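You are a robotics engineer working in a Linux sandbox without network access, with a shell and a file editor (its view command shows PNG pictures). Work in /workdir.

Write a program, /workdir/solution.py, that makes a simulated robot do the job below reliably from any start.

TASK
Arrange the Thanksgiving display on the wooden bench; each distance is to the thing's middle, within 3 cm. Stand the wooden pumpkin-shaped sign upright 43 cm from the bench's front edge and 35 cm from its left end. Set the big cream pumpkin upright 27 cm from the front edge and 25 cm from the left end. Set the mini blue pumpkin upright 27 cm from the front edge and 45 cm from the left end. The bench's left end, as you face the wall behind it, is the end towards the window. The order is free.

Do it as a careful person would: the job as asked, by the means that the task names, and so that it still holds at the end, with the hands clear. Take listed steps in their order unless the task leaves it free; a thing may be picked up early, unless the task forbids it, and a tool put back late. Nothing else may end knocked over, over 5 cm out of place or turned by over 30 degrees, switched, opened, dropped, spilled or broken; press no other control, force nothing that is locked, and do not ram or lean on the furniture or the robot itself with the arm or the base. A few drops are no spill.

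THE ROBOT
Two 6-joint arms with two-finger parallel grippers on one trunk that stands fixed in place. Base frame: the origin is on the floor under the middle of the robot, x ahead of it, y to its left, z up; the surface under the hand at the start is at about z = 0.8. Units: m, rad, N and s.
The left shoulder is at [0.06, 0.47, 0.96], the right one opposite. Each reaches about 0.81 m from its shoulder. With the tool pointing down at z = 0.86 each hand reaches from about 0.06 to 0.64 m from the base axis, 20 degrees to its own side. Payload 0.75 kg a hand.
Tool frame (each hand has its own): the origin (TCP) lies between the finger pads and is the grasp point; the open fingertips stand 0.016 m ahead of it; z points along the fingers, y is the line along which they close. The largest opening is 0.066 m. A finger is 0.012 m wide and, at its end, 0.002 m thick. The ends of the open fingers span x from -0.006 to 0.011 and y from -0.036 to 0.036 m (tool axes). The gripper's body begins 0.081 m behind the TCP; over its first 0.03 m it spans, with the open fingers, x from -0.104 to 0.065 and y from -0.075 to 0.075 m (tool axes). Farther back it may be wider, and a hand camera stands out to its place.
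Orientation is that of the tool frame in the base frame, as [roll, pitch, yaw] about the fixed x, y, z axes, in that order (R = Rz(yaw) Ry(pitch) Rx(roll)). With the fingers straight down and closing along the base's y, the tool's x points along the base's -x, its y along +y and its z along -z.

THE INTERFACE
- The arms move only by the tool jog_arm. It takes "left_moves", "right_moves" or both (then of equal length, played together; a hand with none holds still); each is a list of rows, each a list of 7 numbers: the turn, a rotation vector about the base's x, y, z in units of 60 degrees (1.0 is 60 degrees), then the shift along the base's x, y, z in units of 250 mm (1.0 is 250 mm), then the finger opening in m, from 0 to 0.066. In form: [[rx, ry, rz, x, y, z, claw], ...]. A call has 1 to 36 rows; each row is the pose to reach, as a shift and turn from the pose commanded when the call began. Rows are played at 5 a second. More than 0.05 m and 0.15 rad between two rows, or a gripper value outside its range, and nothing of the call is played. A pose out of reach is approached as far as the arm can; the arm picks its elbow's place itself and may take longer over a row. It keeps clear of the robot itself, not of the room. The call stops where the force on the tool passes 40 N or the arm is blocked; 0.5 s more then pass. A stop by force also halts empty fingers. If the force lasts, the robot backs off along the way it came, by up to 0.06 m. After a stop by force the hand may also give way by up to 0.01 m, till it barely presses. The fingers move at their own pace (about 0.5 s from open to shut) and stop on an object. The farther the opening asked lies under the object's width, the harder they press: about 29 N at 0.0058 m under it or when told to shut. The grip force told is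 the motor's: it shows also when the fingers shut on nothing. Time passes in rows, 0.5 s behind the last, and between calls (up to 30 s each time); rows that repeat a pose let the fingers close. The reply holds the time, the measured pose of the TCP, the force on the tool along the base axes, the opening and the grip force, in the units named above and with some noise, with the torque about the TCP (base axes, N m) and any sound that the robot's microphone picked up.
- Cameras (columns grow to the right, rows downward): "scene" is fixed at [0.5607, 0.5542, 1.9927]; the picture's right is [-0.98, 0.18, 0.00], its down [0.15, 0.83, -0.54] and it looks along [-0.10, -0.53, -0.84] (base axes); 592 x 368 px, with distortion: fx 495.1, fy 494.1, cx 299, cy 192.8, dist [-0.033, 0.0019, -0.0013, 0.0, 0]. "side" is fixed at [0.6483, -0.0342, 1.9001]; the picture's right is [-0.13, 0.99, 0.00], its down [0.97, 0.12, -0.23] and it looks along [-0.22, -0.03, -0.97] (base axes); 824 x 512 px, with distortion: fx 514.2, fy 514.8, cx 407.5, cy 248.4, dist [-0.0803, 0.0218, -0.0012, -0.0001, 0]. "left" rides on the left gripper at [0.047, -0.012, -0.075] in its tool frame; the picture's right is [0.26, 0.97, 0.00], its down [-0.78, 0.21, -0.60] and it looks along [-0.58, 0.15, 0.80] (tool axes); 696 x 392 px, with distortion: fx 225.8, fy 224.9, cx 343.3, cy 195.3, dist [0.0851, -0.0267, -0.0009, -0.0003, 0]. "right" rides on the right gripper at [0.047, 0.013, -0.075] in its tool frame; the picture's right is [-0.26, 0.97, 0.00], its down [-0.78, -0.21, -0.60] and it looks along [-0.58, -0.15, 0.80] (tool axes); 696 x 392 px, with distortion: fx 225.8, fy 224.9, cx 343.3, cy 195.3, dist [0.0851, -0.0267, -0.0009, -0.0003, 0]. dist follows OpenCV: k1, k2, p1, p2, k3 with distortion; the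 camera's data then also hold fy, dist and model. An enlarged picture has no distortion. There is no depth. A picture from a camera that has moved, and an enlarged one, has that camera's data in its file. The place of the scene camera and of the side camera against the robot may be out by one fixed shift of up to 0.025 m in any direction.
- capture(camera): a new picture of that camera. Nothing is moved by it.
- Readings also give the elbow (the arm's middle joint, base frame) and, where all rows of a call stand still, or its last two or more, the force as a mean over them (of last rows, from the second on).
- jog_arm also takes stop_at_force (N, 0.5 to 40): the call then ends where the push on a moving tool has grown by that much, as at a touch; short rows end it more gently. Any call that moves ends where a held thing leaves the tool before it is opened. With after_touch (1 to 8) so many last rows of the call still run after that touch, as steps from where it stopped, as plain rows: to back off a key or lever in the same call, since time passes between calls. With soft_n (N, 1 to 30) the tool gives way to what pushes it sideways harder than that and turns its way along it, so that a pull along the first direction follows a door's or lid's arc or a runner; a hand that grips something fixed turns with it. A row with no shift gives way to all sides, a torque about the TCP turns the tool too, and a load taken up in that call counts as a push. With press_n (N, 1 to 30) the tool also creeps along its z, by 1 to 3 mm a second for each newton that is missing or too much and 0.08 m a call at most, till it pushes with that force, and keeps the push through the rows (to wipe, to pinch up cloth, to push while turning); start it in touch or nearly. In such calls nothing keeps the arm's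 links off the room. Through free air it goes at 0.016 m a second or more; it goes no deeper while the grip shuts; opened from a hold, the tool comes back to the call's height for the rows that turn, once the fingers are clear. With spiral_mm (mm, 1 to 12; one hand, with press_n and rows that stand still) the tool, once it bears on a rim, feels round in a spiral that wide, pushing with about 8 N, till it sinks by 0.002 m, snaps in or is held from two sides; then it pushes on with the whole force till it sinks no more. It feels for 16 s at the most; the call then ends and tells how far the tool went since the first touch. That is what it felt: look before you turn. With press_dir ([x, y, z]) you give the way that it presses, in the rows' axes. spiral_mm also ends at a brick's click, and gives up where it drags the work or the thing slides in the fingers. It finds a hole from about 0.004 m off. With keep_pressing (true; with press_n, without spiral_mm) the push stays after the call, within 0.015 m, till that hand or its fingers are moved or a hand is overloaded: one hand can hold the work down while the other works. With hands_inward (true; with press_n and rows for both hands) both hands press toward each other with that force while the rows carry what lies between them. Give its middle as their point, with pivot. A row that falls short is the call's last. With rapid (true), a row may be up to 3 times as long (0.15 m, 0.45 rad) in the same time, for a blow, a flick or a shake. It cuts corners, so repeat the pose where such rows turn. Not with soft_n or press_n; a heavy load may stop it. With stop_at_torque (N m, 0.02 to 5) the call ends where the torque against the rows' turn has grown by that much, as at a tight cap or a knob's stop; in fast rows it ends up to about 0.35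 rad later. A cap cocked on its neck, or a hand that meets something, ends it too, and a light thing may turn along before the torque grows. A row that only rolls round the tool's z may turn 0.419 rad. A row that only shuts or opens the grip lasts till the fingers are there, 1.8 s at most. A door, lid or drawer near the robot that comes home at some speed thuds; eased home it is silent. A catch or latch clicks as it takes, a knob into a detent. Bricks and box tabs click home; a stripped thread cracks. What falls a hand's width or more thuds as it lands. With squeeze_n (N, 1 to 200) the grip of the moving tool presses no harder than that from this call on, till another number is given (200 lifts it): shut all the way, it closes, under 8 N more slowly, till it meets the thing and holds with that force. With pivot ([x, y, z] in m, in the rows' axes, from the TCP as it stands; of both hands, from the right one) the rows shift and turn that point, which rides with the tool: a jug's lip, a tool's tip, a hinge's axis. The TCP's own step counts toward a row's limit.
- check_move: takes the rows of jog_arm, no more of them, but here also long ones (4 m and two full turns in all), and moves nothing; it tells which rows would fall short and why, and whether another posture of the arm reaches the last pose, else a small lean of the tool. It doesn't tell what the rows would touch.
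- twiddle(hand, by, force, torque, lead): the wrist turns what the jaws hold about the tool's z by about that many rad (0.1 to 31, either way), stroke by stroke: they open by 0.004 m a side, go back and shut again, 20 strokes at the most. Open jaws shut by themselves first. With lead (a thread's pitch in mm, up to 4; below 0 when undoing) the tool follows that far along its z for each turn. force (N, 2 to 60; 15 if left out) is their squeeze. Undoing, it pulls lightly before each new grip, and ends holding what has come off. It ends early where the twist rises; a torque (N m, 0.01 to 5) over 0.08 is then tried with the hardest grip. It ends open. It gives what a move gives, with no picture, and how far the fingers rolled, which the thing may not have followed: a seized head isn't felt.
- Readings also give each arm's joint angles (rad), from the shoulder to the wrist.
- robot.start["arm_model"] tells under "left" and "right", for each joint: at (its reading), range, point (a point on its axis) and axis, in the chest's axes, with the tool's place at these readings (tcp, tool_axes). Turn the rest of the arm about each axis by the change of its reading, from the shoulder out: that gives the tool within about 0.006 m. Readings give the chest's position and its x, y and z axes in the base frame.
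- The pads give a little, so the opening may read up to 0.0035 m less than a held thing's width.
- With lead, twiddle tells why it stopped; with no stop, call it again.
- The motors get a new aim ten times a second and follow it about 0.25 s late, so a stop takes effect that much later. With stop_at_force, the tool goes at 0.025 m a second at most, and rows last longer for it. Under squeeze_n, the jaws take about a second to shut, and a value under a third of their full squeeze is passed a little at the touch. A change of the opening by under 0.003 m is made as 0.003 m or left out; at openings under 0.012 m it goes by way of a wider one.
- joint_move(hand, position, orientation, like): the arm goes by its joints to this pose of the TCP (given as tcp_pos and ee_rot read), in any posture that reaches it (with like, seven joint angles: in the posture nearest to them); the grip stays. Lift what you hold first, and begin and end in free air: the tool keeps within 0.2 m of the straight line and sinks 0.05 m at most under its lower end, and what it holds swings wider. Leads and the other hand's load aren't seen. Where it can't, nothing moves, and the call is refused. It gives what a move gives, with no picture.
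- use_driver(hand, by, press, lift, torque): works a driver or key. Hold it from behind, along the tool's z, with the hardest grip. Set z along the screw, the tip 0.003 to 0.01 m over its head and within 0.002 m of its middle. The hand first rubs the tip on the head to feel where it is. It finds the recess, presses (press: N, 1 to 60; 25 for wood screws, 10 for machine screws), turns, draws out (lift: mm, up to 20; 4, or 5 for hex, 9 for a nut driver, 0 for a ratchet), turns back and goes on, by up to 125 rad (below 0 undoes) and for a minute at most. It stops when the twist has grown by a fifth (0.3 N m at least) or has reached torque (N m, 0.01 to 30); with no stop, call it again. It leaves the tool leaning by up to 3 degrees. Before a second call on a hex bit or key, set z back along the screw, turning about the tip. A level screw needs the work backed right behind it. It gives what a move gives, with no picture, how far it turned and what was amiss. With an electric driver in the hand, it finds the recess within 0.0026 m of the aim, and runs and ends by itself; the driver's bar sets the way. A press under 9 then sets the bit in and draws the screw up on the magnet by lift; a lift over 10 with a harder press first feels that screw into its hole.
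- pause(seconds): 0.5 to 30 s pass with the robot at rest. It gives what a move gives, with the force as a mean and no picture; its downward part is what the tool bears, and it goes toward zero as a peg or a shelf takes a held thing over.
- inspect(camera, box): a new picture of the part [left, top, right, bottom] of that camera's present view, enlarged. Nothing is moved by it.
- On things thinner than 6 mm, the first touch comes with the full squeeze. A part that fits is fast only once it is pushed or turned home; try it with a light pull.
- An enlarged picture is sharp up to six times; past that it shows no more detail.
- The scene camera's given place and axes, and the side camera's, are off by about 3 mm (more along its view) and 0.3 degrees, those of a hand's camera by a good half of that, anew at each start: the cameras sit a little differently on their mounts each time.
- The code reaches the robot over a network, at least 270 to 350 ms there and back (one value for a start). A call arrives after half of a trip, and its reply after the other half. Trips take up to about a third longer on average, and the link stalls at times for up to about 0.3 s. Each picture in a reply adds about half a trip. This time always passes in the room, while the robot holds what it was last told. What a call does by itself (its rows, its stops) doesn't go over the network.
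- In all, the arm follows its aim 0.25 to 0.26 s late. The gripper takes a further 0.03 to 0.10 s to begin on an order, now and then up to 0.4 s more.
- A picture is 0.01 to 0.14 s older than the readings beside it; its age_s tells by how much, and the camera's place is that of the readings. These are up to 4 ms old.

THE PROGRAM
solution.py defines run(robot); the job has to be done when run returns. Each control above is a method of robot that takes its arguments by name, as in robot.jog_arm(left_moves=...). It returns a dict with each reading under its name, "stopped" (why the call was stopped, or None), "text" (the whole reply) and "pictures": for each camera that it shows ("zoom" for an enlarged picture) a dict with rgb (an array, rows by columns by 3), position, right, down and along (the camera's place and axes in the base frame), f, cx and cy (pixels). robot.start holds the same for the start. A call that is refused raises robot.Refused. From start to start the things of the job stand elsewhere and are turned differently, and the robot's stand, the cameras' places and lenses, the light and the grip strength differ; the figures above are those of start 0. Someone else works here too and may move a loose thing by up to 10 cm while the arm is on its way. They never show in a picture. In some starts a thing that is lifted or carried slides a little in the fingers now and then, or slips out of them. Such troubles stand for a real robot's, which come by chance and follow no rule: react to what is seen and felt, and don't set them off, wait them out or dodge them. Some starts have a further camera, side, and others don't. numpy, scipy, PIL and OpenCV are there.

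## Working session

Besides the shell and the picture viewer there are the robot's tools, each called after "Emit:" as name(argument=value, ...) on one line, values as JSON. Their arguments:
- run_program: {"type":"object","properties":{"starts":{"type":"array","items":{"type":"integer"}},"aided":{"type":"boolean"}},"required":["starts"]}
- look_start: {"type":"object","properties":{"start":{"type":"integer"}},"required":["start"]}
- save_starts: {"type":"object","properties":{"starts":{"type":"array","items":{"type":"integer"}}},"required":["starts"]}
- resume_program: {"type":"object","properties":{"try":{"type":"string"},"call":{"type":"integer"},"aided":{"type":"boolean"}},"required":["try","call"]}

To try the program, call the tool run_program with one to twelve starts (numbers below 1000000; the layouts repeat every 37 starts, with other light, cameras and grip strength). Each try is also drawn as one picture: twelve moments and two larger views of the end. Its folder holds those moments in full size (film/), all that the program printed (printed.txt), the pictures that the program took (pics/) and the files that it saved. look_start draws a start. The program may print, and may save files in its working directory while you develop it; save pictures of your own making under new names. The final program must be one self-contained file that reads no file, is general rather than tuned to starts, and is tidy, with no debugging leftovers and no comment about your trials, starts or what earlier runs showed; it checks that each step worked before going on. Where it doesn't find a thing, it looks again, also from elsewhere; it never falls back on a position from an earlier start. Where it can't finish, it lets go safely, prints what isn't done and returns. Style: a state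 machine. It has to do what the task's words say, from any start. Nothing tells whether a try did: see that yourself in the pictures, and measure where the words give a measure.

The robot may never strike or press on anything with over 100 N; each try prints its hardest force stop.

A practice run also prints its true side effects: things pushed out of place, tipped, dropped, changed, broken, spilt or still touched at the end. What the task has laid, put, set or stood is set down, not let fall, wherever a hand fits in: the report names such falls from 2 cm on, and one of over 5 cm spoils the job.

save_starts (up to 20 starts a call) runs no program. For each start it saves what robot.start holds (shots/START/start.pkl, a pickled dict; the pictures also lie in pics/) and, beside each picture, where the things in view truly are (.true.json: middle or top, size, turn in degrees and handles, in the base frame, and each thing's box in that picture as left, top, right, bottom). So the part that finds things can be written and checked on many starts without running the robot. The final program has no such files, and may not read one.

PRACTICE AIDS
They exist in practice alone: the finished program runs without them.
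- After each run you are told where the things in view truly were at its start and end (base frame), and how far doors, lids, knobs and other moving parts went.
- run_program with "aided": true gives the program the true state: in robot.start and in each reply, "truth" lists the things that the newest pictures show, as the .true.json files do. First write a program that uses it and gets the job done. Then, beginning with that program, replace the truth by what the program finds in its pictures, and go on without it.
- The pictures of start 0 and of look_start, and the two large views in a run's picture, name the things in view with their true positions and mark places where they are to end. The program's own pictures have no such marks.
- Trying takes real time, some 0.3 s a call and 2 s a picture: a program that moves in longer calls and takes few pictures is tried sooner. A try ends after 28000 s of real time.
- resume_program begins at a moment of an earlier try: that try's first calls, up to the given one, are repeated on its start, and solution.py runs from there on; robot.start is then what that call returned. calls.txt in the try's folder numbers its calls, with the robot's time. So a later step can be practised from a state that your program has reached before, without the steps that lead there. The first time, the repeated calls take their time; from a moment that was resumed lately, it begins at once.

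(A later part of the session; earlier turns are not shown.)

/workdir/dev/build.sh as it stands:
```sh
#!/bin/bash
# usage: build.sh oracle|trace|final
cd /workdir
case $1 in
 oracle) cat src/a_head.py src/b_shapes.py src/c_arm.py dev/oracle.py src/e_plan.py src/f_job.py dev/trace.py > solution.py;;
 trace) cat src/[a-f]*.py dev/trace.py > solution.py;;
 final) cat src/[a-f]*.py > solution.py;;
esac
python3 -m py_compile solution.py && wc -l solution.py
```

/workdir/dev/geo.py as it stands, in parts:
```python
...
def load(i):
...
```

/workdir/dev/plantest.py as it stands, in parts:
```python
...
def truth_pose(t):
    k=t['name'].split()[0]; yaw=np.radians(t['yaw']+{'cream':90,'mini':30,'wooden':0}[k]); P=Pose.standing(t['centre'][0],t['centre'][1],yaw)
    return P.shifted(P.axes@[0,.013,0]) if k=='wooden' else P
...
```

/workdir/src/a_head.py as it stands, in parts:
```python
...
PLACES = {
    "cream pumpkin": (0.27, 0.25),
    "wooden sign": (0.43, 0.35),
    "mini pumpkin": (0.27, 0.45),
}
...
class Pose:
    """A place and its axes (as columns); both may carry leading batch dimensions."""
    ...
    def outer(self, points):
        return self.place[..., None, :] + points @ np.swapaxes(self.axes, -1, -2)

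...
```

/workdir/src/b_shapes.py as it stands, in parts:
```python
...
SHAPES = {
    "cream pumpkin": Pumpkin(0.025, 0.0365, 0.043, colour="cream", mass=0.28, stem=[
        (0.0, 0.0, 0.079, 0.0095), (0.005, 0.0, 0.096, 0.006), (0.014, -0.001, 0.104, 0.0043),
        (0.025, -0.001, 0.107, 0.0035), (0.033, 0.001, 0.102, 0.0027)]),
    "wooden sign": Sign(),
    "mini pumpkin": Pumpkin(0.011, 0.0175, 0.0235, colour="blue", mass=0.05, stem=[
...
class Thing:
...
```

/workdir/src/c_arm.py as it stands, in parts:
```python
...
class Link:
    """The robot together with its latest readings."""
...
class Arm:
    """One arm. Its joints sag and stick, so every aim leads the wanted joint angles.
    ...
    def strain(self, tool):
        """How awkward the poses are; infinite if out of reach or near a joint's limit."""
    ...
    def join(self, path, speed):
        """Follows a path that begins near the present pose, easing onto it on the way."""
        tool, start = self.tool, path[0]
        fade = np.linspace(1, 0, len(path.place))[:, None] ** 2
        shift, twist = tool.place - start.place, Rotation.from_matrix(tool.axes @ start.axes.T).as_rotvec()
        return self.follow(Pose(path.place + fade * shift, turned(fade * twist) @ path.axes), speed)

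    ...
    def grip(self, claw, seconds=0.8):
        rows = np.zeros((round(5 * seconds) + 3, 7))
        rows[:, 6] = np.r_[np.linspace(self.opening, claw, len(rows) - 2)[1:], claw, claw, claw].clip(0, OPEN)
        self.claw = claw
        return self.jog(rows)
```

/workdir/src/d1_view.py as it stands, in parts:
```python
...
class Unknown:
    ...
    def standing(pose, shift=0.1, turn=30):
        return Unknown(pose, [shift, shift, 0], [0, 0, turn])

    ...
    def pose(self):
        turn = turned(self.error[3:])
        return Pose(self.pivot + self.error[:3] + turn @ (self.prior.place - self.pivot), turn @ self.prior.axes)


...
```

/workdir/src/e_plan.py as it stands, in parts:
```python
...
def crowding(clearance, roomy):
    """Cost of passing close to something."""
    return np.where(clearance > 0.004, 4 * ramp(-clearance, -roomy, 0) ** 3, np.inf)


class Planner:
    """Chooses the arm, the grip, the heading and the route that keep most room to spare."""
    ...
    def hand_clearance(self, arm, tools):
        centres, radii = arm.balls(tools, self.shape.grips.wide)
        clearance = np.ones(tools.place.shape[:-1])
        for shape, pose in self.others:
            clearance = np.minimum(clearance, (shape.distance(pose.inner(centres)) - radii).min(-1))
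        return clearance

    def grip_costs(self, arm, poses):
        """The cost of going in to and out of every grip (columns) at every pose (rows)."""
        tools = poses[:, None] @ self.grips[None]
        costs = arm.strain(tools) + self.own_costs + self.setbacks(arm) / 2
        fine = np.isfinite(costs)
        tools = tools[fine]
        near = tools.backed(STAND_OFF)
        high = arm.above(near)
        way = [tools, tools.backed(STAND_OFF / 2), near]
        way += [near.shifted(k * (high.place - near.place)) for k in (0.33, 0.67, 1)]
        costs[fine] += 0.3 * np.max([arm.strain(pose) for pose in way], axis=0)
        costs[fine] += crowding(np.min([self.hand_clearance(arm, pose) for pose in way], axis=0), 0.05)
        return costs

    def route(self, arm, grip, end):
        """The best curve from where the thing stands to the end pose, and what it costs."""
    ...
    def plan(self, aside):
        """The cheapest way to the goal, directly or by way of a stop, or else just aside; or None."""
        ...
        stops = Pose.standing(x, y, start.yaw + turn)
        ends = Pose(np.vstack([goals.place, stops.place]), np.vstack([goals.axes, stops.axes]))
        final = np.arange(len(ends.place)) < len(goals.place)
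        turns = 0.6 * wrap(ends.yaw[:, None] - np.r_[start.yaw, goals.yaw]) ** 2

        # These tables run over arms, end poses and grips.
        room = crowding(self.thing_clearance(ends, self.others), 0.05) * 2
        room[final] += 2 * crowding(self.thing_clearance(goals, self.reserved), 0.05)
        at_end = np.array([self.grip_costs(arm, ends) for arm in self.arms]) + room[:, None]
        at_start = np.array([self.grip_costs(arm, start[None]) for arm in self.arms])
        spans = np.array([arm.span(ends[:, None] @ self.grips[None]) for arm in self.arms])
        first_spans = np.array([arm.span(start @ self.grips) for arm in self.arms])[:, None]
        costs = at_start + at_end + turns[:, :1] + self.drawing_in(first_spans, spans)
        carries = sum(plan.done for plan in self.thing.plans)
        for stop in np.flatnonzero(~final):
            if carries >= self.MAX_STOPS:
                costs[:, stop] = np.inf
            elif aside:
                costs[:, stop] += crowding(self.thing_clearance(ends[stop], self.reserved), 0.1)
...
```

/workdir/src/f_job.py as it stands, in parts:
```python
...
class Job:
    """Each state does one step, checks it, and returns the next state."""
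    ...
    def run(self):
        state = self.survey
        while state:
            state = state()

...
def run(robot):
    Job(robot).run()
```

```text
                                                                                                                                                                                                                                                                                                                                                                                                                                                                                                                                                                                                                                                                                                                                                                                                                                                                                                                                                                                                                                                                                                                                                                                                                                                                                                                                                                                                                                                                                                                                                                                                                                                                                                                                                                                                                                                                                                                                                                                                                                                                                                                                                                                                                                                                                                                                 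                                                                                                                                                                                             
END cream [1 4] t0 wooden [-3 -6] t1 mini [-2  0] t0 tries [3, 2, 1]

start 3131: the program ran to its end; ended at 659 s after 380 calls; force stops 0; side effects: none; picture: runs/029_start3131/film.png
truly, at the start (base frame, m): wooden pumpkin sign middle [0.612, -0.244, 0.922], turned 0.0 degrees; decorating bench middle [0.666, -0.64, 0.4], turned 0.0 degrees; cream pumpkin middle [0.352, -0.084, 0.856], turned -64.0 degrees; mini pumpkin middle [0.339, -0.231, 0.83], turned 151.0 degrees; left bench drawer middle [0.407, -0.027, 0.669], slid to 0.0 (shut 0.0, open 0.36)
truly, at the end (base frame, m): wooden pumpkin sign middle [0.629, 0.019, 0.922], turned 14.0 degrees; decorating bench middle [0.666, -0.64, 0.4], turned 0.0 degrees; cream pumpkin middle [0.477, 0.121, 0.856], turned -2.0 degrees; mini pumpkin middle [0.47, -0.079, 0.83], turned 149.0 degrees
truly, parts that move: left bench drawer slides from 0 (shut) to 360 (open) mm: 0 at the start, 0 to 0 on the way, 0 at the end; middle bench drawer slides from 0 (shut) to 360 (open) mm: 0 at the start, 0 to 0 on the way, 0 at the end
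                                                                                                                                                                                                                                                                                                                                                                                                                                                                                                                                                                                                                                                                                                                                                                                                                                                                                                                                                                                                                                                                                                                                                                                                                                                                                                                                                                                                                                                                                                                                                                                                                                                                                                                                                                                                                                                                                                                                                                                                                                                                                                                                                                                                                                                                                                                                                                                                                                                                                                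                                
END cream [7 1] t0 wooden [-1 -1] t1 mini [0 1] t0 tries [3, 3, 1]

start 3132: the program ran to its end; ended at 453 s after 287 calls; force stops 0; side effects: none; picture: runs/029_start3132/film.png
truly, at the start (base frame, m): wooden pumpkin sign middle [0.543, -0.103, 0.922], turned 0.0 degrees; decorating bench middle [0.666, -0.54, 0.4], turned 0.0 degrees; cream pumpkin middle [0.266, 0.102, 0.856], turned 130.0 degrees; mini pumpkin middle [0.305, -0.095, 0.83], turned -34.0 degrees; tall foam gourd middle [0.35, -0.9, 0.869], turned 0.0 degrees; left bench drawer middle [0.407, 0.073, 0.669], slid to 0.0 (shut 0.0, open 0.36); fabric maple leaf middle [0.515, -0.963, 0.8], its own corners [[0.556, -0.949, 0.8], [0.478, -0.939, 0.8], [0.469, -0.983, 0.8], [0.554, -0.994, 0.8]], 100% lying open; tall foam gourd middle [0.35, -1.051, 0.869], turned 0.0 degrees
truly, at the end (base frame, m): wooden pumpkin sign middle [0.629, 0.114, 0.922], turned 13.0 degrees; decorating bench middle [0.666, -0.54, 0.4], turned 0.0 degrees; cream pumpkin middle [0.469, 0.222, 0.856], turned 132.0 degrees; mini pumpkin middle [0.466, 0.02, 0.83], turned -17.0 degrees; tall foam gourd middle [0.35, -0.9, 0.869], turned 0.0 degrees; middle bench drawer middle [0.407, -0.54, 0.669], slid to 0.0 (shut 0.0, open 0.36)
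truly, parts that move: left bench drawer slides from 0 (shut) to 360 (open) mm: 0 at the start, 0 to 0 on the way, 0 at the end; middle bench drawer slides from 0 (shut) to 360 (open) mm: 0 at the start, 0 to 0 on the way, 0 at the end
                                                                                                                                                                                                                                                                                                                                                                                                                                                                                                                                                                                                                                                                                                                                                                                                                                                                                                                                                                                                                                                                                                                                                                                                                                                                                                                                                                                                                                                                                                                                                                                                                                                                                                                                                                                                                                                                                                                                                                                                                                                                                                                                                                                                                                                   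                                                                                                                                                                                                                                                                         
END cream [-1  2] t0 wooden [-1 -6] t1 mini [-4  0] t0 tries [2, 2, 1]

start 3133: the program ran to its end; ended at 454 s after 256 calls; force stops 0; side effects: none; picture: runs/029_start3133/film.png
truly, at the start (base frame, m): wooden pumpkin sign middle [0.637, -0.145, 0.922], turned 0.0 degrees; decorating bench middle [0.666, -0.69, 0.4], turned 0.0 degrees; cream pumpkin middle [0.309, 0.052, 0.856], turned 39.0 degrees; mini pumpkin middle [0.333, -0.106, 0.83], turned -10.0 degrees; left bench drawer middle [0.407, -0.077, 0.669], slid to 0.0 (shut 0.0, open 0.36)
truly, at the end (base frame, m): wooden pumpkin sign middle [0.632, -0.027, 0.922], turned 28.0 degrees; decorating bench middle [0.666, -0.69, 0.4], turned 0.0 degrees; cream pumpkin middle [0.471, 0.085, 0.856], turned 39.0 degrees; mini pumpkin middle [0.472, -0.128, 0.83], turned -3.0 degrees
truly, parts that move: left bench drawer slides from 0 (shut) to 360 (open) mm: 0 at the start, 0 to 0 on the way, 0 at the end
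                                                                                                                                                                                                                                                                                                                                                                                                                                                                                                                                                                                                                                                                                                                                                                                                                                                                                                                                                                                                                                                                                                                                                                                                                                                                                                                                                                                                                                                                                                                                                                                                                                                                                                                                                                                                                                                                                                                                                                                                                                                                                                                                                                                                                                                                                                                                                                                                                                                                                                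                                
END cream [ 1 15] t0 wooden [2 3] t1 mini [2 2] t0 tries [2, 3, 1]

start 3134: the program ran to its end; ended at 386 s after 243 calls; force stops 0; side effects: none; picture: runs/029_start3134/film.png
truly, at the start (base frame, m): wooden pumpkin sign middle [0.578, -0.272, 0.922], turned 0.0 degrees; decorating bench middle [0.666, -0.64, 0.4], turned 0.0 degrees; cream pumpkin middle [0.371, -0.105, 0.856], turned -164.0 degrees; mini pumpkin middle [0.337, -0.259, 0.83], turned 14.0 degrees
truly, at the end (base frame, m): wooden pumpkin sign middle [0.632, 0.019, 0.922], turned 64.0 degrees; decorating bench middle [0.666, -0.64, 0.4], turned 0.0 degrees; cream pumpkin middle [0.469, 0.119, 0.856], turned -165.0 degrees; mini pumpkin middle [0.466, -0.08, 0.83], turned 0.0 degrees
                                                                                                                                                                                                                                                                                                                                                                                                                                                                                                                                                                                                                                                                                                                                                                                                                                                                                                                                                                                                                                                                                                                                                                                                                                                                                                                                                                                                                                                                                                                                                                                                                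                                                                                                                                                                                                                                                                                                                                                                                                                                                                                                                                                                                                                                                                                                                                                                                                                                                                                                            
END cream [-1 -1] t0 wooden [ 2 -1] t1 mini [-4  0] t0 tries [1, 1, 1]

start 3135: the program ran to its end; ended at 466 s after 306 calls; force stops 0; side effects: none; picture: runs/029_start3135/film.png
truly, at the start (base frame, m): wooden pumpkin sign middle [0.555, -0.374, 0.922], turned 0.0 degrees; decorating bench middle [0.666, -0.69, 0.4], turned 0.0 degrees; cream pumpkin middle [0.326, -0.199, 0.856], turned 0.0 degrees; mini pumpkin middle [0.335, -0.367, 0.83], turned 4.0 degrees; left bench drawer middle [0.407, -0.077, 0.669], slid to 0.0 (shut 0.0, open 0.36)
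truly, at the end (base frame, m): wooden pumpkin sign middle [0.634, -0.028, 0.922], turned 65.0 degrees; decorating bench middle [0.666, -0.69, 0.4], turned 0.0 degrees; cream pumpkin middle [0.469, 0.07, 0.856], turned 22.0 degrees; mini pumpkin middle [0.469, -0.125, 0.83], turned -1.0 degrees
truly, parts that move: left bench drawer slides from 0 (shut) to 360 (open) mm: 0 at the start, 0 to 0 on the way, 0 at the end; middle bench drawer slides from 0 (shut) to 360 (open) mm: 0 at the start, 0 to 0 on the way, 0 at the end
                                                                                                                                                                                                                                                                                                                                                                                                                                                                                                                                                                                                                                                                                                                                                                                                                                                                                                                                                                                                                                                                                                                                                                                                                                                                                                                                                                                                                                                                                                                                                                                                                                                                                                                                                                                                                                                                                                                                        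                                                                                                                                                                                                                                                                                                                                                                                                                                                                                                                                                                                      
END cream [-1  0] t0 wooden [4 2] t1 mini [-1  5] t0 tries [2, 1, 1]
```

```bash
cd /workdir && cat dev/plantest.py | head -60; ps aux --sort=-rss | head -8 | cut -c1-200
```

```text
import sys,time,pickle,numpy as np
sys.path.insert(0,'/workdir'); sys.path.insert(0,'/workdir/dev')
import geo
src=''.join(open(f'/workdir/src/{n}.py').read() for n in ('a_head','b_shapes','c_arm','e_plan')); exec(src)
def truth_pose(t):
    k=t['name'].split()[0]; yaw=np.radians(t['yaw']+{'cream':90,'mini':30,'wooden':0}[k]); P=Pose.standing(t['centre'][0],t['centre'][1],yaw)
    return P.shifted(P.axes@[0,.013,0]) if k=='wooden' else P
rng=np.random.default_rng(0); shake=float(sys.argv[3]) if len(sys.argv)>3 else 0
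for i in range(int(sys.argv[1]),int(sys.argv[2])):
    st,T,B=geo.load(i)
    class R: start=st
    link=Link(R); arms=[Arm(link,'left'),Arm(link,'right')]
    bench=Pose.standing(.2,T['decorating']['centre'][1]+1.01,0.)
    things=[Thing(n,SHAPES[n],truth_pose(T[n.split()[0]]),True,bench.outer(np.array([[a,-b,0]]))[0]) for n,(a,b) in PLACES.items()]
    out=f'{i} L{bench.place[1]:.2f}'; t0=time.time()
    for step in range(8):
        todo=[t for t in things if t.miss>.01]
        if not todo: break
        for t in todo:
            P=Planner(arms,bench,t,things); p=P.plan(False)
            if p: break
        if not p: out+=' NOPLAN '+str([(t.name,t.pose.place.round(2)) for t in todo]); break
        tools=p.route@p.grip; z=tools.axes[:,:,2]; az=np.degrees(np.arctan2(tools.axes[:,1,1],tools.axes[:,0,1]))-90
        D=np.linalg.norm(p.arm.wrist(tools),axis=1); q=p.arm.joints(tools)
        out+=f' |{t.name[0]}{p.arm.side[0].upper()}{"" if np.linalg.norm(p.route[-1].place-t.goal)<.02 else "*"} p{np.degrees(np.arcsin(-z[0,2])):.0f} a{az[0]:.0f}>{az[-1]:.0f} D{D.max()*100:.0f} w{q[:,4].min():.1f} c{P.thing_clearance(p.route,P.others).min()*1e3:.0f}/{P.hand_clearance(p.arm,tools).min()*1e3:.0f}'+(f' y{np.degrees(p.route[-1].yaw):.0f} ({p.route[0].place[0]*100:.0f},{p.route[0].place[1]*100:.0f})>({p.route[-1].place[0]*100:.0f},{p.route[-1].place[1]*100:.0f}) D{D[0]*1e3:.0f}>{D[-1]*1e3:.0f} in{np.maximum(-np.diff(np.maximum(D,.49)),0).sum()*1e3:.0f}' if t.name[0]=='w' else '')
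        t.pose=p.route[-1]; p.done=True; t.plans.append(p)
    print(out,f'{time.time()-t0:.0f}s',flush=True)
USER       PID %CPU %MEM    VSZ   RSS TTY      STAT START   TIME COMMAND
root         1  0.4  0.3  67404 14932 ?        S<Ll Dec25   2:41 /process_api --firecracker-init --addr 0.0.0.0:2024 --max-ws-buffer-size 32768 --block-local-connections --log-vsock-port 5002 --contro
agent     9850  0.0  0.1   7112  4236 ?        R    06:33   0:00 ps aux --sort=-rss
agent      444  0.0  0.0   6000  3480 ?        Ss   Dec25   0:00 bash /dev/fd/3
agent     9852  0.0  0.0   7696  3368 ?        S    06:33   0:00 cut -c1-200
agent     9851  0.0  0.0   7696  3220 ?        S    06:33   0:00 head -8
agent     9845  0.0  0.0   6000  3216 ?        S    06:33   0:00 bash /dev/fd/3
```

```bash
cd /workdir/dev && cat > mem.py <<'EOF'
import sys,time,tracemalloc,resource,numpy as np
sys.path.insert(0,'/workdir'); sys.path.insert(0,'/workdir/dev')
import geo
exec(open('/workdir/dev/plantest.py').read().split('rng=np')[0])
print('base rss',resource.getrusage(0).ru_maxrss//1024)
for i in map(int,sys.argv[1:]):
    st,T,B=geo.load(i)
    class R: start=st
    link=Link(R); arms=[Arm(link,'left'),Arm(link,'right')]
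    bench=Pose.standing(.2,T['decorating']['centre'][1]+1.01,0.)
    things=[Thing(n,SHAPES[n],truth_pose(T[n.split()[0]]),True,bench.outer(np.array([[a,-b,0]]))[0]) for n,(a,b) in PLACES.items()]
    for t in things:
        tracemalloc.start(); t0=time.process_time()
        p=Planner(arms,bench,t,things).plan(False)
        print(i,t.name,len(t.shape.grips.costs),'peak MB',tracemalloc.get_traced_memory()[1]>>20,f'{time.process_time()-t0:.1f}s', p and (p.arm.side,p.grip.place.round(4),p.route[-1].place.round(3),p.run[-1].round(4))); tracemalloc.stop()
print('rss',resource.getrusage(0).ru_maxrss//1024)
EOF
python3 mem.py 16 3; ls -la ../runs/029_start3125/*.pkl
```

```text
base rss 81
16 cream pumpkin 84 peak MB 86 5.1s ('left', array([0.0048, 0.    , 0.1043]), array([0.47, 0.12, 0.8 ]), np.float64(0.2481))
16 wooden sign 216 peak MB 98 2.4s ('right', array([-0.0096,  0.    ,  0.2226]), array([0.505, 0.   , 0.8  ]), np.float64(0.2035))
16 mini pumpkin 216 peak MB 219 12.0s None
3 cream pumpkin 84 peak MB 86 4.7s ('left', array([0.0048, 0.    , 0.1043]), array([0.47, 0.07, 0.8 ]), np.float64(0.246))
3 wooden sign 216 peak MB 98 3.7s ('right', array([-0.0096,  0.    ,  0.2226]), array([ 0.62 , -0.024,  0.8  ]), np.float64(0.3989))
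3 mini pumpkin 216 peak MB 237 12.0s None
rss 356
-rw-r--r-- 1 agent agent    393108 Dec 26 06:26 ../runs/029_start3125/jogs.pkl
-rw-r--r-- 1 agent agent 154225157 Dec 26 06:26 ../runs/029_start3125/log.pkl
```

```bash
cd /workdir && cp -r src keep/src_029 && python3 - <<'EOF'
p='src/e_plan.py'; s=open(p).read()
s=s.replace('''    def grip_costs(self, arm, poses):
        """The cost of going in to and out of every grip (columns) at every pose (rows)."""
        tools = poses[:, None] @ self.grips[None]
''','''    def grip_costs(self, arm, pose):
        """The cost of going in to and out of every grip, with the thing standing at this pose."""
        tools = pose @ self.grips
''')
s=s.replace('''        costs[fine] += 0.3 * np.max([arm.strain(pose) for pose in way], axis=0)
        costs[fine] += crowding(np.min([self.hand_clearance(arm, pose) for pose in way], axis=0), 0.05)
''','''        costs[fine] += 0.3 * np.max([arm.strain(step) for step in way], axis=0)
        costs[fine] += crowding(np.min([self.hand_clearance(arm, step) for step in way], axis=0), 0.05)
''')
s=s.replace('''        at_end = np.array([self.grip_costs(arm, ends) for arm in self.arms]) + room[:, None]
        at_start = np.array([self.grip_costs(arm, start[None]) for arm in self.arms])
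''','''        at_end = np.array([[self.grip_costs(arm, end) for end in ends] for arm in self.arms]) + room[:, None]
        at_start = np.array([[self.grip_costs(arm, start)] for arm in self.arms])
''')
open(p,'w').write(s)
EOF
cd dev && python3 mem.py 16 3; cat replay.py | head -40
```

```text
base rss 81
16 cream pumpkin 84 peak MB 86 9.8s ('left', array([0.0048, 0.    , 0.1043]), array([0.47, 0.12, 0.8 ]), np.float64(0.2481))
16 wooden sign 216 peak MB 88 7.3s ('right', array([-0.0096,  0.    ,  0.2226]), array([0.505, 0.   , 0.8  ]), np.float64(0.2035))
16 mini pumpkin 216 peak MB 68 18.0s None
3 cream pumpkin 84 peak MB 86 10.1s ('left', array([0.0048, 0.    , 0.1043]), array([0.47, 0.07, 0.8 ]), np.float64(0.246))
3 wooden sign 216 peak MB 88 9.0s ('right', array([-0.0096,  0.    ,  0.2226]), array([ 0.62 , -0.024,  0.8  ]), np.float64(0.3989))
3 mini pumpkin 216 peak MB 68 17.3s None
rss 186
from lib import *
# replays the logged hand views through Guide.look_ahead
class FakeLink:
    def picture(s,cam): return s.pic
def replay(run,only=None,verbose=True):
    L=pickle.load(open(f'/workdir/runs/{run}/log.pkl','rb'))
    link=FakeLink(); link.reading=L[0]['last']; arms={h:Arm(link,h) for h in ('left','right')}
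    eyes=Eyes.__new__(Eyes); eyes.link=link; eyes.arms=list(arms.values()); eyes.wood={}
    prev=-9; out=[]
    for e in L:
        if e['cam'] not in eyes.wood: eyes.wood[e['cam']]=mkview(e['pic'],e['cam'],e['last']).wood
        if e['cam'] in arms and e['tag'] in('align','take'):
            k=e['thing'].split()[0]
            if only and k not in only: continue
            link.reading=e['last']; link.pic=e['pic']; arm=arms[e['cam']]
            if e['n']-prev>4:
                th=Thing(e['thing'],SHAPES[e['thing']],truth_pose(e['truth'][k])); y0=th.pose.yaw; g=Guide(eyes,arm,th,None); line=f"\n{run[4:]} {e['n']} {k[0]}{e['cam'][0]}"
                print(line,end='')
            prev=e['n']; ok=g.look_ahead()
            rv=np.degrees(Rotation.from_matrix(g.tool.axes@arm.tool.axes.T).as_rotvec())
            print(f" | {'' if ok else 'FAIL'}{max(SUP):.2f} {np.round(g.shift*1e3).astype(int)}{np.round(rv).astype(int)} {np.degrees(wrap(th.pose.yaw-y0)):.0f}".replace('[ ','[').replace('  ',' ').replace('  ',' '),end=''); SUP.clear()
import lib
_s=support; SUP=[]
def sup(o): SUP.append(_s(o)); return SUP[-1]
lib.support=sup
if __name__=='__main__':
    for r in sys.argv[2:]: replay(r,sys.argv[1].split(','))
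    print()
```

```bash
cd /workdir/dev && cat > rerun.py <<'EOF'
"""Replays a traced run against src/*.py: checks that the commands are the same, and shows memory."""
import sys,glob,pickle,time,tracemalloc,resource,numpy as np
run=sys.argv[1]
exec(''.join(open(f).read() for f in sorted(glob.glob('/workdir/src/[a-f]*.py'))))
start,jogs=pickle.load(open(f'/workdir/runs/{run}/jogs.pkl','rb')); log=pickle.load(open(f'/workdir/runs/{run}/log.pkl','rb'))
calls={e['n']:e for e in jogs+log}
import json,os
from PIL import Image
pics={}
for c in ('scene','side'):
    f=f'/workdir/runs/{run}/pics/000_{c}'
    if os.path.exists(f+'.png'):
        d=json.load(open(f+'.json')); d['rgb']=np.array(Image.open(f+'.png').convert('RGB')); pics[c]=d
class R:
    class Refused(Exception): pass
    n=0; worst=0
    def jog_arm(s,**kw):
        s.n+=1; e=calls[s.n]; rows=np.array(list(kw.values())[0]); assert rows.shape==np.shape(e['rows']),(s.n,e['tag'])
        s.worst=max(s.worst,np.abs(rows-e['rows']).max()); return e['r']
    def capture(s,camera):
        s.n+=1; e=calls[s.n]; assert e['cam']==camera; return {'pictures':{camera:e['pic']}}
    def inspect(s,camera,box):
        s.n+=1; e=calls[s.n]; assert e['cam']==camera and e['zoom']; return {'pictures':{'zoom':e['pic']}}
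r=R(); r.start={**start,'pictures':pics}
base=resource.getrusage(0).ru_maxrss//1024
if len(sys.argv)>2: tracemalloc.start()
job=Job(r); state=job.survey; peak={}; cpu={}
while state:
    name=state.__name__; tracemalloc.reset_peak(); t0=time.process_time(); state=state()
    peak[name]=max(peak.get(name,0),tracemalloc.get_traced_memory()[1]>>20); cpu[name]=round(max(cpu.get(name,0),time.process_time()-t0),1)
print(run,'calls',r.n,'of',len(calls),'worst row difference',r.worst,'rss over base',resource.getrusage(0).ru_maxrss//1024-base)
print('peak MB',peak); print('cpu',cpu,round(time.process_time()))
EOF
ls ../runs/029_start3125/pics | head -8; python3 rerun.py 029_start3125 m
```

```text
000_left.json
000_left.png
000_right.json
000_right.png
000_scene.json
000_scene.png
000_side.json
000_side.pngTraceback (most recent call last):
  File "/workdir/dev/rerun.py", line 5, in <module>
    start,jogs=pickle.load(open(f'/workdir/runs/{run}/jogs.pkl','rb')); log=pickle.load(open(f'/workdir/runs/{run}/log.pkl','rb'))
                           ~~~~^^^^^^^^^^^^^^^^^^^^^^^^^^^^^^^^^^^^^^
FileNotFoundError: [Errno 2] No such file or directory: '/workdir/runs/<function run at 0x7f6d79186c00>/jogs.pkl'
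```

```bash
cd /workdir/dev && sed -i 's/^run=sys.argv\[1\]/RUN=sys.argv[1]/; s/{run}/{RUN}/g; s/^print(run,/print(RUN,/' rerun.py && python3 rerun.py 029_start3125 m
```

```text
029_start3125 calls 288 of 288 worst row difference 0 rss over base 155
peak MB {'survey': 118, 'inspect': 70, 'choose': 118, 'approach': 70, 'align': 51, 'withdraw': 30, 'rise': 30, 'park': 30, 'take': 49, 'lift': 82, 'carry': 83, 'set_down': 82, 'release': 30, 'level': 30, 'get_clear': 82, 'finish': 30}
cpu {'survey': 6.7, 'inspect': 4.7, 'choose': 9.4, 'approach': 0.3, 'align': 0.8, 'withdraw': 0.0, 'rise': 0.0, 'park': 0.0, 'take': 0.1, 'lift': 0.2, 'carry': 0.5, 'set_down': 0.2, 'release': 0.0, 'level': 0.0, 'get_clear': 5.0, 'finish': 0.0} 77
```

```bash
cd /workdir && dev/build.sh final && awk 'length>120{print FILENAME": "FNR}' solution.py; python3 -m pyflakes solution.py 2>&1 | head; python3 - <<'EOF'
import ast,re,collections
src=open('/workdir/solution.py').read(); t=ast.parse(src)
names=collections.Counter(re.findall(r'[A-Za-z_]\w*',src))
defs=set()
for n in ast.walk(t):
    if isinstance(n,(ast.FunctionDef,ast.ClassDef)): defs.add(n.name)
    if isinstance(n,ast.Name) and isinstance(n.ctx,ast.Store): defs.add(n.id)
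    if isinstance(n,ast.Attribute) and isinstance(n.ctx,ast.Store): defs.add(n.attr)
    if isinstance(n,ast.alias): defs.add(n.asname or n.name)
print('used once:',[d for d in defs if names[d]<2])
# locals stored but never loaded
for f in ast.walk(t):
    if isinstance(f,ast.FunctionDef):
        st={n.id for n in ast.walk(f) if isinstance(n,ast.Name) and isinstance(n.ctx,ast.Store)}|{a.arg for a in f.args.args}
        ld={n.id for n in ast.walk(f) if isinstance(n,ast.Name) and isinstance(n.ctx,ast.Load)}
        u=st-ld-{'_','self'}
        if u: print(f.name,u)
EOF
grep -n -i -E "open\(|pickle|truth|debug|trial|start [0-9]|print\(" solution.py; cp solution.py keep/v2.py; cp -r src keep/src_030; md5sum solution.py
```

```text
1477 solution.py
python3.13: No module named pyflakes
used once: ['__getitem__', '__matmul__']
ornament {'pose', 'view'}
contours {'reach'}
1461:        print(f"Not done: the {self.plan.arm.side} hand is blocked near the {self.plan.thing.name}.")
1467:            print("Not done: the bench's edges were not found, so nothing was moved.")
1471:                print(f"Not done: the {thing.name} was not found standing upright.")
1473:                print(f"Not done: the {thing.name} stands {100 * thing.miss:.0f} cm from its place.")
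edb0fd52428130cc27010c83fb405eaf  solution.py
```

Emit:
run_program(starts=[4000,4003,4006,4009,4012,4015,4018,4021,4024,4027,4030,4033])

```text
start 4000: the program ran to its end; ended at 553 s after 355 calls; force stops 0; side effects: none; picture: runs/030_start4000/film.png
truly, at the start (base frame, m): wooden pumpkin sign middle [0.645, -0.406, 0.922], turned 0.0 degrees; decorating bench middle [0.666, -0.69, 0.4], turned 0.0 degrees; cream pumpkin middle [0.306, -0.209, 0.856], turned -110.0 degrees; mini pumpkin middle [0.325, -0.414, 0.83], turned 42.0 degrees
truly, at the end (base frame, m): wooden pumpkin sign middle [0.639, -0.031, 0.922], turned 65.0 degrees; decorating bench middle [0.666, -0.69, 0.4], turned 0.0 degrees; cream pumpkin middle [0.471, 0.071, 0.856], turned -153.0 degrees; mini pumpkin middle [0.47, -0.129, 0.83], turned 37.0 degrees
truly, parts that move: lantern door turns from 0 (shut) to 120 (open) degrees: 0 at the start, 0 to 0 on the way, 0 at the end

start 4003: the program ran to its end; ended at 660 s after 417 calls; force stops 0; side effects: none; picture: runs/030_start4003/film.png
truly, at the start (base frame, m): wooden pumpkin sign middle [0.589, -0.39, 0.922], turned 0.0 degrees; decorating bench middle [0.666, -0.69, 0.4], turned 0.0 degrees; cream pumpkin middle [0.369, -0.18, 0.856], turned 27.0 degrees; mini pumpkin middle [0.346, -0.396, 0.83], turned 138.0 degrees; tall foam gourd middle [0.35, -1.05, 0.869], turned 0.0 degrees
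truly, at the end (base frame, m): wooden pumpkin sign middle [0.636, -0.034, 0.922], turned 16.0 degrees; decorating bench middle [0.666, -0.69, 0.4], turned 0.0 degrees; cream pumpkin middle [0.468, 0.071, 0.856], turned 39.0 degrees; mini pumpkin middle [0.47, -0.131, 0.83], turned 153.0 degrees
truly, parts that move: lantern door turns from 0 (shut) to 120 (open) degrees: 0 at the start, 0 to 0 on the way, 0 at the end

start 4006: the program ran to its end; ended at 534 s after 311 calls; force stops 0; side effects: none; picture: runs/030_start4006/film.png
truly, at the start (base frame, m): wooden pumpkin sign middle [0.566, -0.191, 0.922], turned 0.0 degrees; decorating bench middle [0.666, -0.64, 0.4], turned 0.0 degrees; cream pumpkin middle [0.284, 0.002, 0.856], turned -137.0 degrees; mini pumpkin middle [0.301, -0.153, 0.83], turned 162.0 degrees
truly, at the end (base frame, m): wooden pumpkin sign middle [0.627, 0.02, 0.922], turned 15.0 degrees; decorating bench middle [0.666, -0.64, 0.4], turned 0.0 degrees; cream pumpkin middle [0.468, 0.121, 0.856], turned -140.0 degrees; mini pumpkin middle [0.471, -0.081, 0.83], turned 170.0 degrees
truly, parts that move: left bench drawer slides from 0 (shut) to 360 (open) mm: 0 at the start, 0 to 0 on the way, 0 at the end

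start 4009: the program ran to its end; ended at 711 s after 427 calls; force stops 0; side effects: none; picture: runs/030_start4009/film.png
truly, at the start (base frame, m): wooden pumpkin sign middle [0.607, -0.316, 0.922], turned 0.0 degrees; decorating bench middle [0.666, -0.64, 0.4], turned 0.0 degrees; cream pumpkin middle [0.346, -0.139, 0.856], turned 12.0 degrees; mini pumpkin middle [0.334, -0.276, 0.83], turned 101.0 degrees; tall foam gourd middle [0.35, -1.0, 0.869], turned 0.0 degrees
truly, at the end (base frame, m): wooden pumpkin sign middle [0.63, 0.015, 0.922], turned 15.0 degrees; decorating bench middle [0.666, -0.64, 0.4], turned 0.0 degrees; cream pumpkin middle [0.468, 0.125, 0.856], turned 34.0 degrees; mini pumpkin middle [0.47, -0.079, 0.83], turned 105.0 degrees
truly, parts that move: lantern door turns from 0 (shut) to 120 (open) degrees: 0 at the start, 0 to 0 on the way, 0 at the end

start 4012: the program ran to its end; ended at 479 s after 285 calls; force stops 0; side effects: none; picture: runs/030_start4012/film.png
truly, at the start (base frame, m): wooden pumpkin sign middle [0.515, -0.19, 0.922], turned 0.0 degrees; decorating bench middle [0.666, -0.64, 0.4], turned 0.0 degrees; cream pumpkin middle [0.271, -0.013, 0.856], turned -172.0 degrees; mini pumpkin middle [0.287, -0.171, 0.83], turned 51.0 degrees; left bench drawer middle [0.407, -0.027, 0.669], slid to 0.0 (shut 0.0, open 0.36)
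truly, at the end (base frame, m): wooden pumpkin sign middle [0.632, 0.015, 0.922], turned 15.0 degrees; decorating bench middle [0.666, -0.64, 0.4], turned 0.0 degrees; cream pumpkin middle [0.471, 0.121, 0.856], turned -166.0 degrees; mini pumpkin middle [0.474, -0.08, 0.83], turned 56.0 degrees
truly, parts that move: left bench drawer slides from 0 (shut) to 360 (open) mm: 0 at the start, 0 to 0 on the way, 0 at the end

start 4015: the program ran to its end; ended at 418 s after 238 calls; force stops 1, the hardest at 40 N; side effects: none; picture: runs/030_start4015/film.png
truly, at the start (base frame, m): wooden pumpkin sign middle [0.602, -0.142, 0.922], turned 0.0 degrees; decorating bench middle [0.666, -0.69, 0.4], turned 0.0 degrees; cream pumpkin middle [0.352, 0.053, 0.856], turned -89.0 degrees; mini pumpkin middle [0.362, -0.097, 0.83], turned 36.0 degrees; tall foam gourd middle [0.35, -1.05, 0.869], turned 0.0 degrees; middle bench drawer middle [0.407, -0.69, 0.669], slid to 0.0 (shut 0.0, open 0.36); left bench drawer middle [0.407, -0.077, 0.669], slid to 0.0 (shut 0.0, open 0.36)
truly, at the end (base frame, m): wooden pumpkin sign middle [0.628, -0.032, 0.922], turned 28.0 degrees; decorating bench middle [0.666, -0.69, 0.4], turned 0.0 degrees; cream pumpkin middle [0.468, 0.078, 0.856], turned -57.0 degrees; mini pumpkin middle [0.468, -0.128, 0.83], turned 41.0 degrees
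truly, parts that move: middle bench drawer slides from 0 (shut) to 360 (open) mm: 0 at the start, 0 to 0 on the way, 0 at the end; left bench drawer slides from 0 (shut) to 360 (open) mm: 0 at the start, 0 to 0 on the way, 0 at the end

start 4018: the program ran to its end; ended at 501 s after 329 calls; force stops 0; side effects: none; picture: runs/030_start4018/film.png
truly, at the start (base frame, m): wooden pumpkin sign middle [0.583, -0.153, 0.922], turned 0.0 degrees; decorating bench middle [0.666, -0.64, 0.4], turned 0.0 degrees; cream pumpkin middle [0.372, 0.023, 0.856], turned -175.0 degrees; mini pumpkin middle [0.374, -0.162, 0.83], turned -72.0 degrees
truly, at the end (base frame, m): wooden pumpkin sign middle [0.624, 0.02, 0.922], turned 16.0 degrees; decorating bench middle [0.666, -0.64, 0.4], turned 0.0 degrees; cream pumpkin middle [0.469, 0.12, 0.856], turned -168.0 degrees; mini pumpkin middle [0.47, -0.08, 0.83], turned -60.0 degrees

start 4021: the program ran to its end; ended at 578 s after 313 calls; force stops 0; side effects: none; picture: runs/030_start4021/film.png
truly, at the start (base frame, m): wooden pumpkin sign middle [0.637, -0.145, 0.922], turned 0.0 degrees; decorating bench middle [0.666, -0.69, 0.4], turned 0.0 degrees; cream pumpkin middle [0.309, 0.052, 0.856], turned 39.0 degrees; mini pumpkin middle [0.333, -0.106, 0.83], turned -10.0 degrees
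truly, at the end (base frame, m): wooden pumpkin sign middle [0.633, -0.032, 0.922], turned 13.0 degrees; decorating bench middle [0.666, -0.69, 0.4], turned 0.0 degrees; cream pumpkin middle [0.469, 0.07, 0.856], turned 41.0 degrees; mini pumpkin middle [0.471, -0.133, 0.83], turned -19.0 degrees
truly, parts that move: left bench drawer slides from 0 (shut) to 360 (open) mm: 0 at the start, 0 to 0 on the way, 0 at the end

start 4024: the program ran to its end; ended at 494 s after 294 calls; force stops 0; side effects: none; picture: runs/030_start4024/film.png
truly, at the start (base frame, m): wooden pumpkin sign middle [0.48, -0.088, 0.922], turned 0.0 degrees; decorating bench middle [0.666, -0.54, 0.4], turned 0.0 degrees; cream pumpkin middle [0.276, 0.103, 0.856], turned 150.0 degrees; mini pumpkin middle [0.284, -0.094, 0.83], turned -12.0 degrees; left bench drawer middle [0.407, 0.073, 0.669], slid to 0.0 (shut 0.0, open 0.36)
truly, at the end (base frame, m): wooden pumpkin sign middle [0.629, 0.114, 0.922], turned 11.0 degrees; decorating bench middle [0.666, -0.54, 0.4], turned 0.0 degrees; cream pumpkin middle [0.473, 0.222, 0.856], turned 139.0 degrees; mini pumpkin middle [0.47, 0.022, 0.83], turned 10.0 degrees; tall foam gourd middle [0.35, -0.9, 0.869], turned 0.0 degrees; middle bench drawer middle [0.407, -0.54, 0.669], slid to 0.0 (shut 0.0, open 0.36)
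truly, parts that move: left bench drawer slides from 0 (shut) to 360 (open) mm: 0 at the start, 0 to 0 on the way, 0 at the end; middle bench drawer slides from 0 (shut) to 360 (open) mm: 0 at the start, 0 to 0 on the way, 0 at the end

start 4027: the program ran to its end; ended at 498 s after 311 calls; force stops 0; side effects: none; picture: runs/030_start4027/film.png
truly, at the start (base frame, m): wooden pumpkin sign middle [0.568, -0.211, 0.922], turned 0.0 degrees; decorating bench middle [0.666, -0.64, 0.4], turned 0.0 degrees; cream pumpkin middle [0.329, -0.061, 0.856], turned -24.0 degrees; mini pumpkin middle [0.352, -0.196, 0.83], turned 112.0 degrees; tall foam gourd middle [0.35, -1.0, 0.869], turned 0.0 degrees; tall foam gourd middle [0.35, -1.151, 0.869], turned 0.0 degrees; fabric maple leaf middle [0.515, -1.063, 0.8], its own corners [[0.556, -1.049, 0.8], [0.478, -1.039, 0.8], [0.469, -1.083, 0.8], [0.554, -1.094, 0.8]], 100% lying open
truly, at the end (base frame, m): wooden pumpkin sign middle [0.63, 0.011, 0.922], turned 15.0 degrees; decorating bench middle [0.666, -0.64, 0.4], turned 0.0 degrees; cream pumpkin middle [0.471, 0.121, 0.856], turned 7.0 degrees; mini pumpkin middle [0.467, -0.078, 0.83], turned 118.0 degrees

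start 4030: the program ran to its end; ended at 504 s after 336 calls; force stops 0; side effects: none; picture: runs/030_start4030/film.png
truly, at the start (base frame, m): wooden pumpkin sign middle [0.575, -0.309, 0.922], turned 0.0 degrees; decorating bench middle [0.666, -0.59, 0.4], turned 0.0 degrees; cream pumpkin middle [0.351, -0.101, 0.856], turned -146.0 degrees; mini pumpkin middle [0.365, -0.292, 0.83], turned -153.0 degrees; tall foam gourd middle [0.35, -0.95, 0.869], turned 0.0 degrees; tall foam gourd middle [0.35, -1.101, 0.869], turned 0.0 degrees
truly, at the end (base frame, m): wooden pumpkin sign middle [0.632, 0.064, 0.922], turned 15.0 degrees; decorating bench middle [0.666, -0.59, 0.4], turned 0.0 degrees; cream pumpkin middle [0.467, 0.171, 0.856], turned -142.0 degrees; mini pumpkin middle [0.47, -0.025, 0.83], turned -162.0 degrees
truly, parts that move: lantern door turns from 0 (shut) to 120 (open) degrees: 0 at the start, 0 to 0 on the way, 0 at the end

start 4033: the program ran to its end; ended at 470 s after 302 calls; force stops 0; side effects: none; picture: runs/030_start4033/film.png
truly, at the start (base frame, m): wooden pumpkin sign middle [0.653, -0.275, 0.922], turned 0.0 degrees; decorating bench middle [0.666, -0.64, 0.4], turned 0.0 degrees; cream pumpkin middle [0.335, -0.121, 0.856], turned -134.0 degrees; mini pumpkin middle [0.347, -0.266, 0.83], turned 69.0 degrees
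truly, at the end (base frame, m): wooden pumpkin sign middle [0.634, 0.015, 0.922], turned 14.0 degrees; decorating bench middle [0.666, -0.64, 0.4], turned 0.0 degrees; cream pumpkin middle [0.469, 0.12, 0.856], turned -96.0 degrees; mini pumpkin middle [0.469, -0.075, 0.83], turned 78.0 degrees
truly, parts that move: lantern door turns from 0 (shut) to 120 (open) degrees: 0 at the start, 0 to 0 on the way, 0 at the end
```

```bash
cd /workdir && cat > dev/score.py <<'EOF'
import numpy as np
# start, bench middle y, sign, cream, mini (true end places as reported)
R=[(4000,-.69,(.639,-.031),(.471,.071),(.47,-.129)),(4003,-.69,(.636,-.034),(.468,.071),(.47,-.131)),
(4006,-.64,(.627,.02),(.468,.121),(.471,-.081)),(4009,-.64,(.63,.015),(.468,.125),(.47,-.079)),
(4012,-.64,(.632,.015),(.471,.121),(.474,-.08)),(4015,-.69,(.628,-.032),(.468,.078),(.468,-.128)),
(4018,-.64,(.624,.02),(.469,.12),(.47,-.08)),(4021,-.69,(.633,-.032),(.469,.07),(.471,-.133)),
(4024,-.54,(.629,.114),(.473,.222),(.47,.022)),(4027,-.64,(.63,.011),(.471,.121),(.467,-.078)),
(4030,-.59,(.632,.064),(.467,.171),(.47,-.025)),(4033,-.64,(.634,.015),(.469,.12),(.469,-.075))]
for n,b,*p in R:
    L=b+1.01; d=np.array([(x-.2,L-y) for x,y in p])*100
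    print(n,np.round(d,1).tolist(),'miss mm',np.round(10*np.linalg.norm(d-[(43,35),(27,25),(27,45)],axis=1)))
EOF
python3 dev/score.py; wc -c runs/030_*/printed.txt | tail -13; echo; grep -n -B6 -A8 -i -E "passed|force on|blocked|40 N" runs/029_start3127/printed.txt | cut -c1-220 | head -60
```

```text
4000 [[43.9, 35.1], [27.1, 24.9], [27.0, 44.9]] miss mm [9. 1. 1.]
4003 [[43.6, 35.4], [26.8, 24.9], [27.0, 45.1]] miss mm [7. 2. 1.]
4006 [[42.7, 35.0], [26.8, 24.9], [27.1, 45.1]] miss mm [3. 2. 1.]
4009 [[43.0, 35.5], [26.8, 24.5], [27.0, 44.9]] miss mm [5. 5. 1.]
4012 [[43.2, 35.5], [27.1, 24.9], [27.4, 45.0]] miss mm [5. 1. 4.]
4015 [[42.8, 35.2], [26.8, 24.2], [26.8, 44.8]] miss mm [3. 8. 3.]
4018 [[42.4, 35.0], [26.9, 25.0], [27.0, 45.0]] miss mm [6. 1. 0.]
4021 [[43.3, 35.2], [26.9, 25.0], [27.1, 45.3]] miss mm [4. 1. 3.]
4024 [[42.9, 35.6], [27.3, 24.8], [27.0, 44.8]] miss mm [6. 4. 2.]
4027 [[43.0, 35.9], [27.1, 24.9], [26.7, 44.8]] miss mm [9. 1. 4.]
4030 [[43.2, 35.6], [26.7, 24.9], [27.0, 44.5]] miss mm [6. 3. 5.]
4033 [[43.4, 35.5], [26.9, 25.0], [26.9, 44.5]] miss mm [6. 1. 5.]
0 runs/030_start4000/printed.txt
0 runs/030_start4003/printed.txt
0 runs/030_start4006/printed.txt
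0 runs/030_start4009/printed.txt
0 runs/030_start4012/printed.txt
0 runs/030_start4015/printed.txt
0 runs/030_start4018/printed.txt
0 runs/030_start4021/printed.txt
0 runs/030_start4024/printed.txt
0 runs/030_start4027/printed.txt
0 runs/030_start4030/printed.txt
0 runs/030_start4033/printed.txt
0 total

101-148 216s carry R [ 0.616 -0.025  1.054] w21.8 F30 Fz-13    [wooden [ 0.631 -0.035  0.952] y29 t3]
102-     load 0.50 0.49 E [  1 -12  -9] [-1.5 -1.1 -3.2] est-true [  1 -11  -7] yaw 0 z 24/31 tilt 1/3 grip [ -8   2 221] slid 3 
103-152 220s carry R [ 0.615 -0.025  1.03 ] w21.8 F10 Fz-9    [wooden [ 0.629 -0.036  0.928] y29 t4]
104-     load 0.51 0.41 E [  1 -12  -9] [-1.4 -1.  -3. ] est-true [  1 -11  -7] yaw 0 z -1/6 tilt 1/4 grip [ -8   2 222] slid 3 
105-156 224s carry R [ 0.616 -0.026  1.035] w21.8 F28 Fz-2    [wooden [ 0.629 -0.036  0.932] y29 t3]
106-     load 0.51 0.38 E [  1 -12  -9] [-1.4 -0.9 -3. ] est-true [ 3 -9 -9] yaw 0 z 1/10 tilt 2/3 grip [-12   2 224] slid 6 
107:160 227s carry R [ 0.615 -0.026  1.029] w21.8 F22 Fz-7 stopped in row 4 (right hand): the force on the tool passed its limit at 40 N (the reading   [wooden [ 0.628 -0.036  0.927] y30 t3]
108-     load 0.49 0.37 E [  1 -12  -9] [-1.4 -1.  -3. ] est-true [  0 -13  -7] yaw 0 z -2/5 tilt 0/3 grip [ -6   3 222] slid 5 
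109-164 231s carry R [ 0.616 -0.026  1.05 ] w21.8 F14 Fz-7    [wooden [ 0.631 -0.035  0.947] y29 t3]
110-     load 0.53 0.44 E [  2 -11  -9] [-0.7 -1.  -3.2] est-true [  1 -11  -7] yaw 0 z 18/25 tilt 0/3 grip [ -8   2 222] slid 4 
111-168 235s set_down R [ 0.617 -0.026  1.041] w21.8 F13 Fz-12    [wooden [ 0.632 -0.036  0.939] y29 t3]
112-169 237s set_down R [ 0.616 -0.026  1.037] w21.8 F11 Fz-11    [wooden [ 0.632 -0.035  0.935] y29 t3]
113-170 240s set_down R [ 0.615 -0.025  1.028] w21.8 F14 Fz-14    [wooden [ 0.629 -0.035  0.926] y29 t3]
114-171 242s set_down R [ 0.615 -0.024  1.028] w21.8 F15 Fz-12    [wooden [ 0.629 -0.033  0.926] y29 t3]
115-172 244s set_down R [ 0.616 -0.026  1.028] w21.8 F10 Fz-8    [wooden [ 0.631 -0.035  0.926] y30 t2]
```

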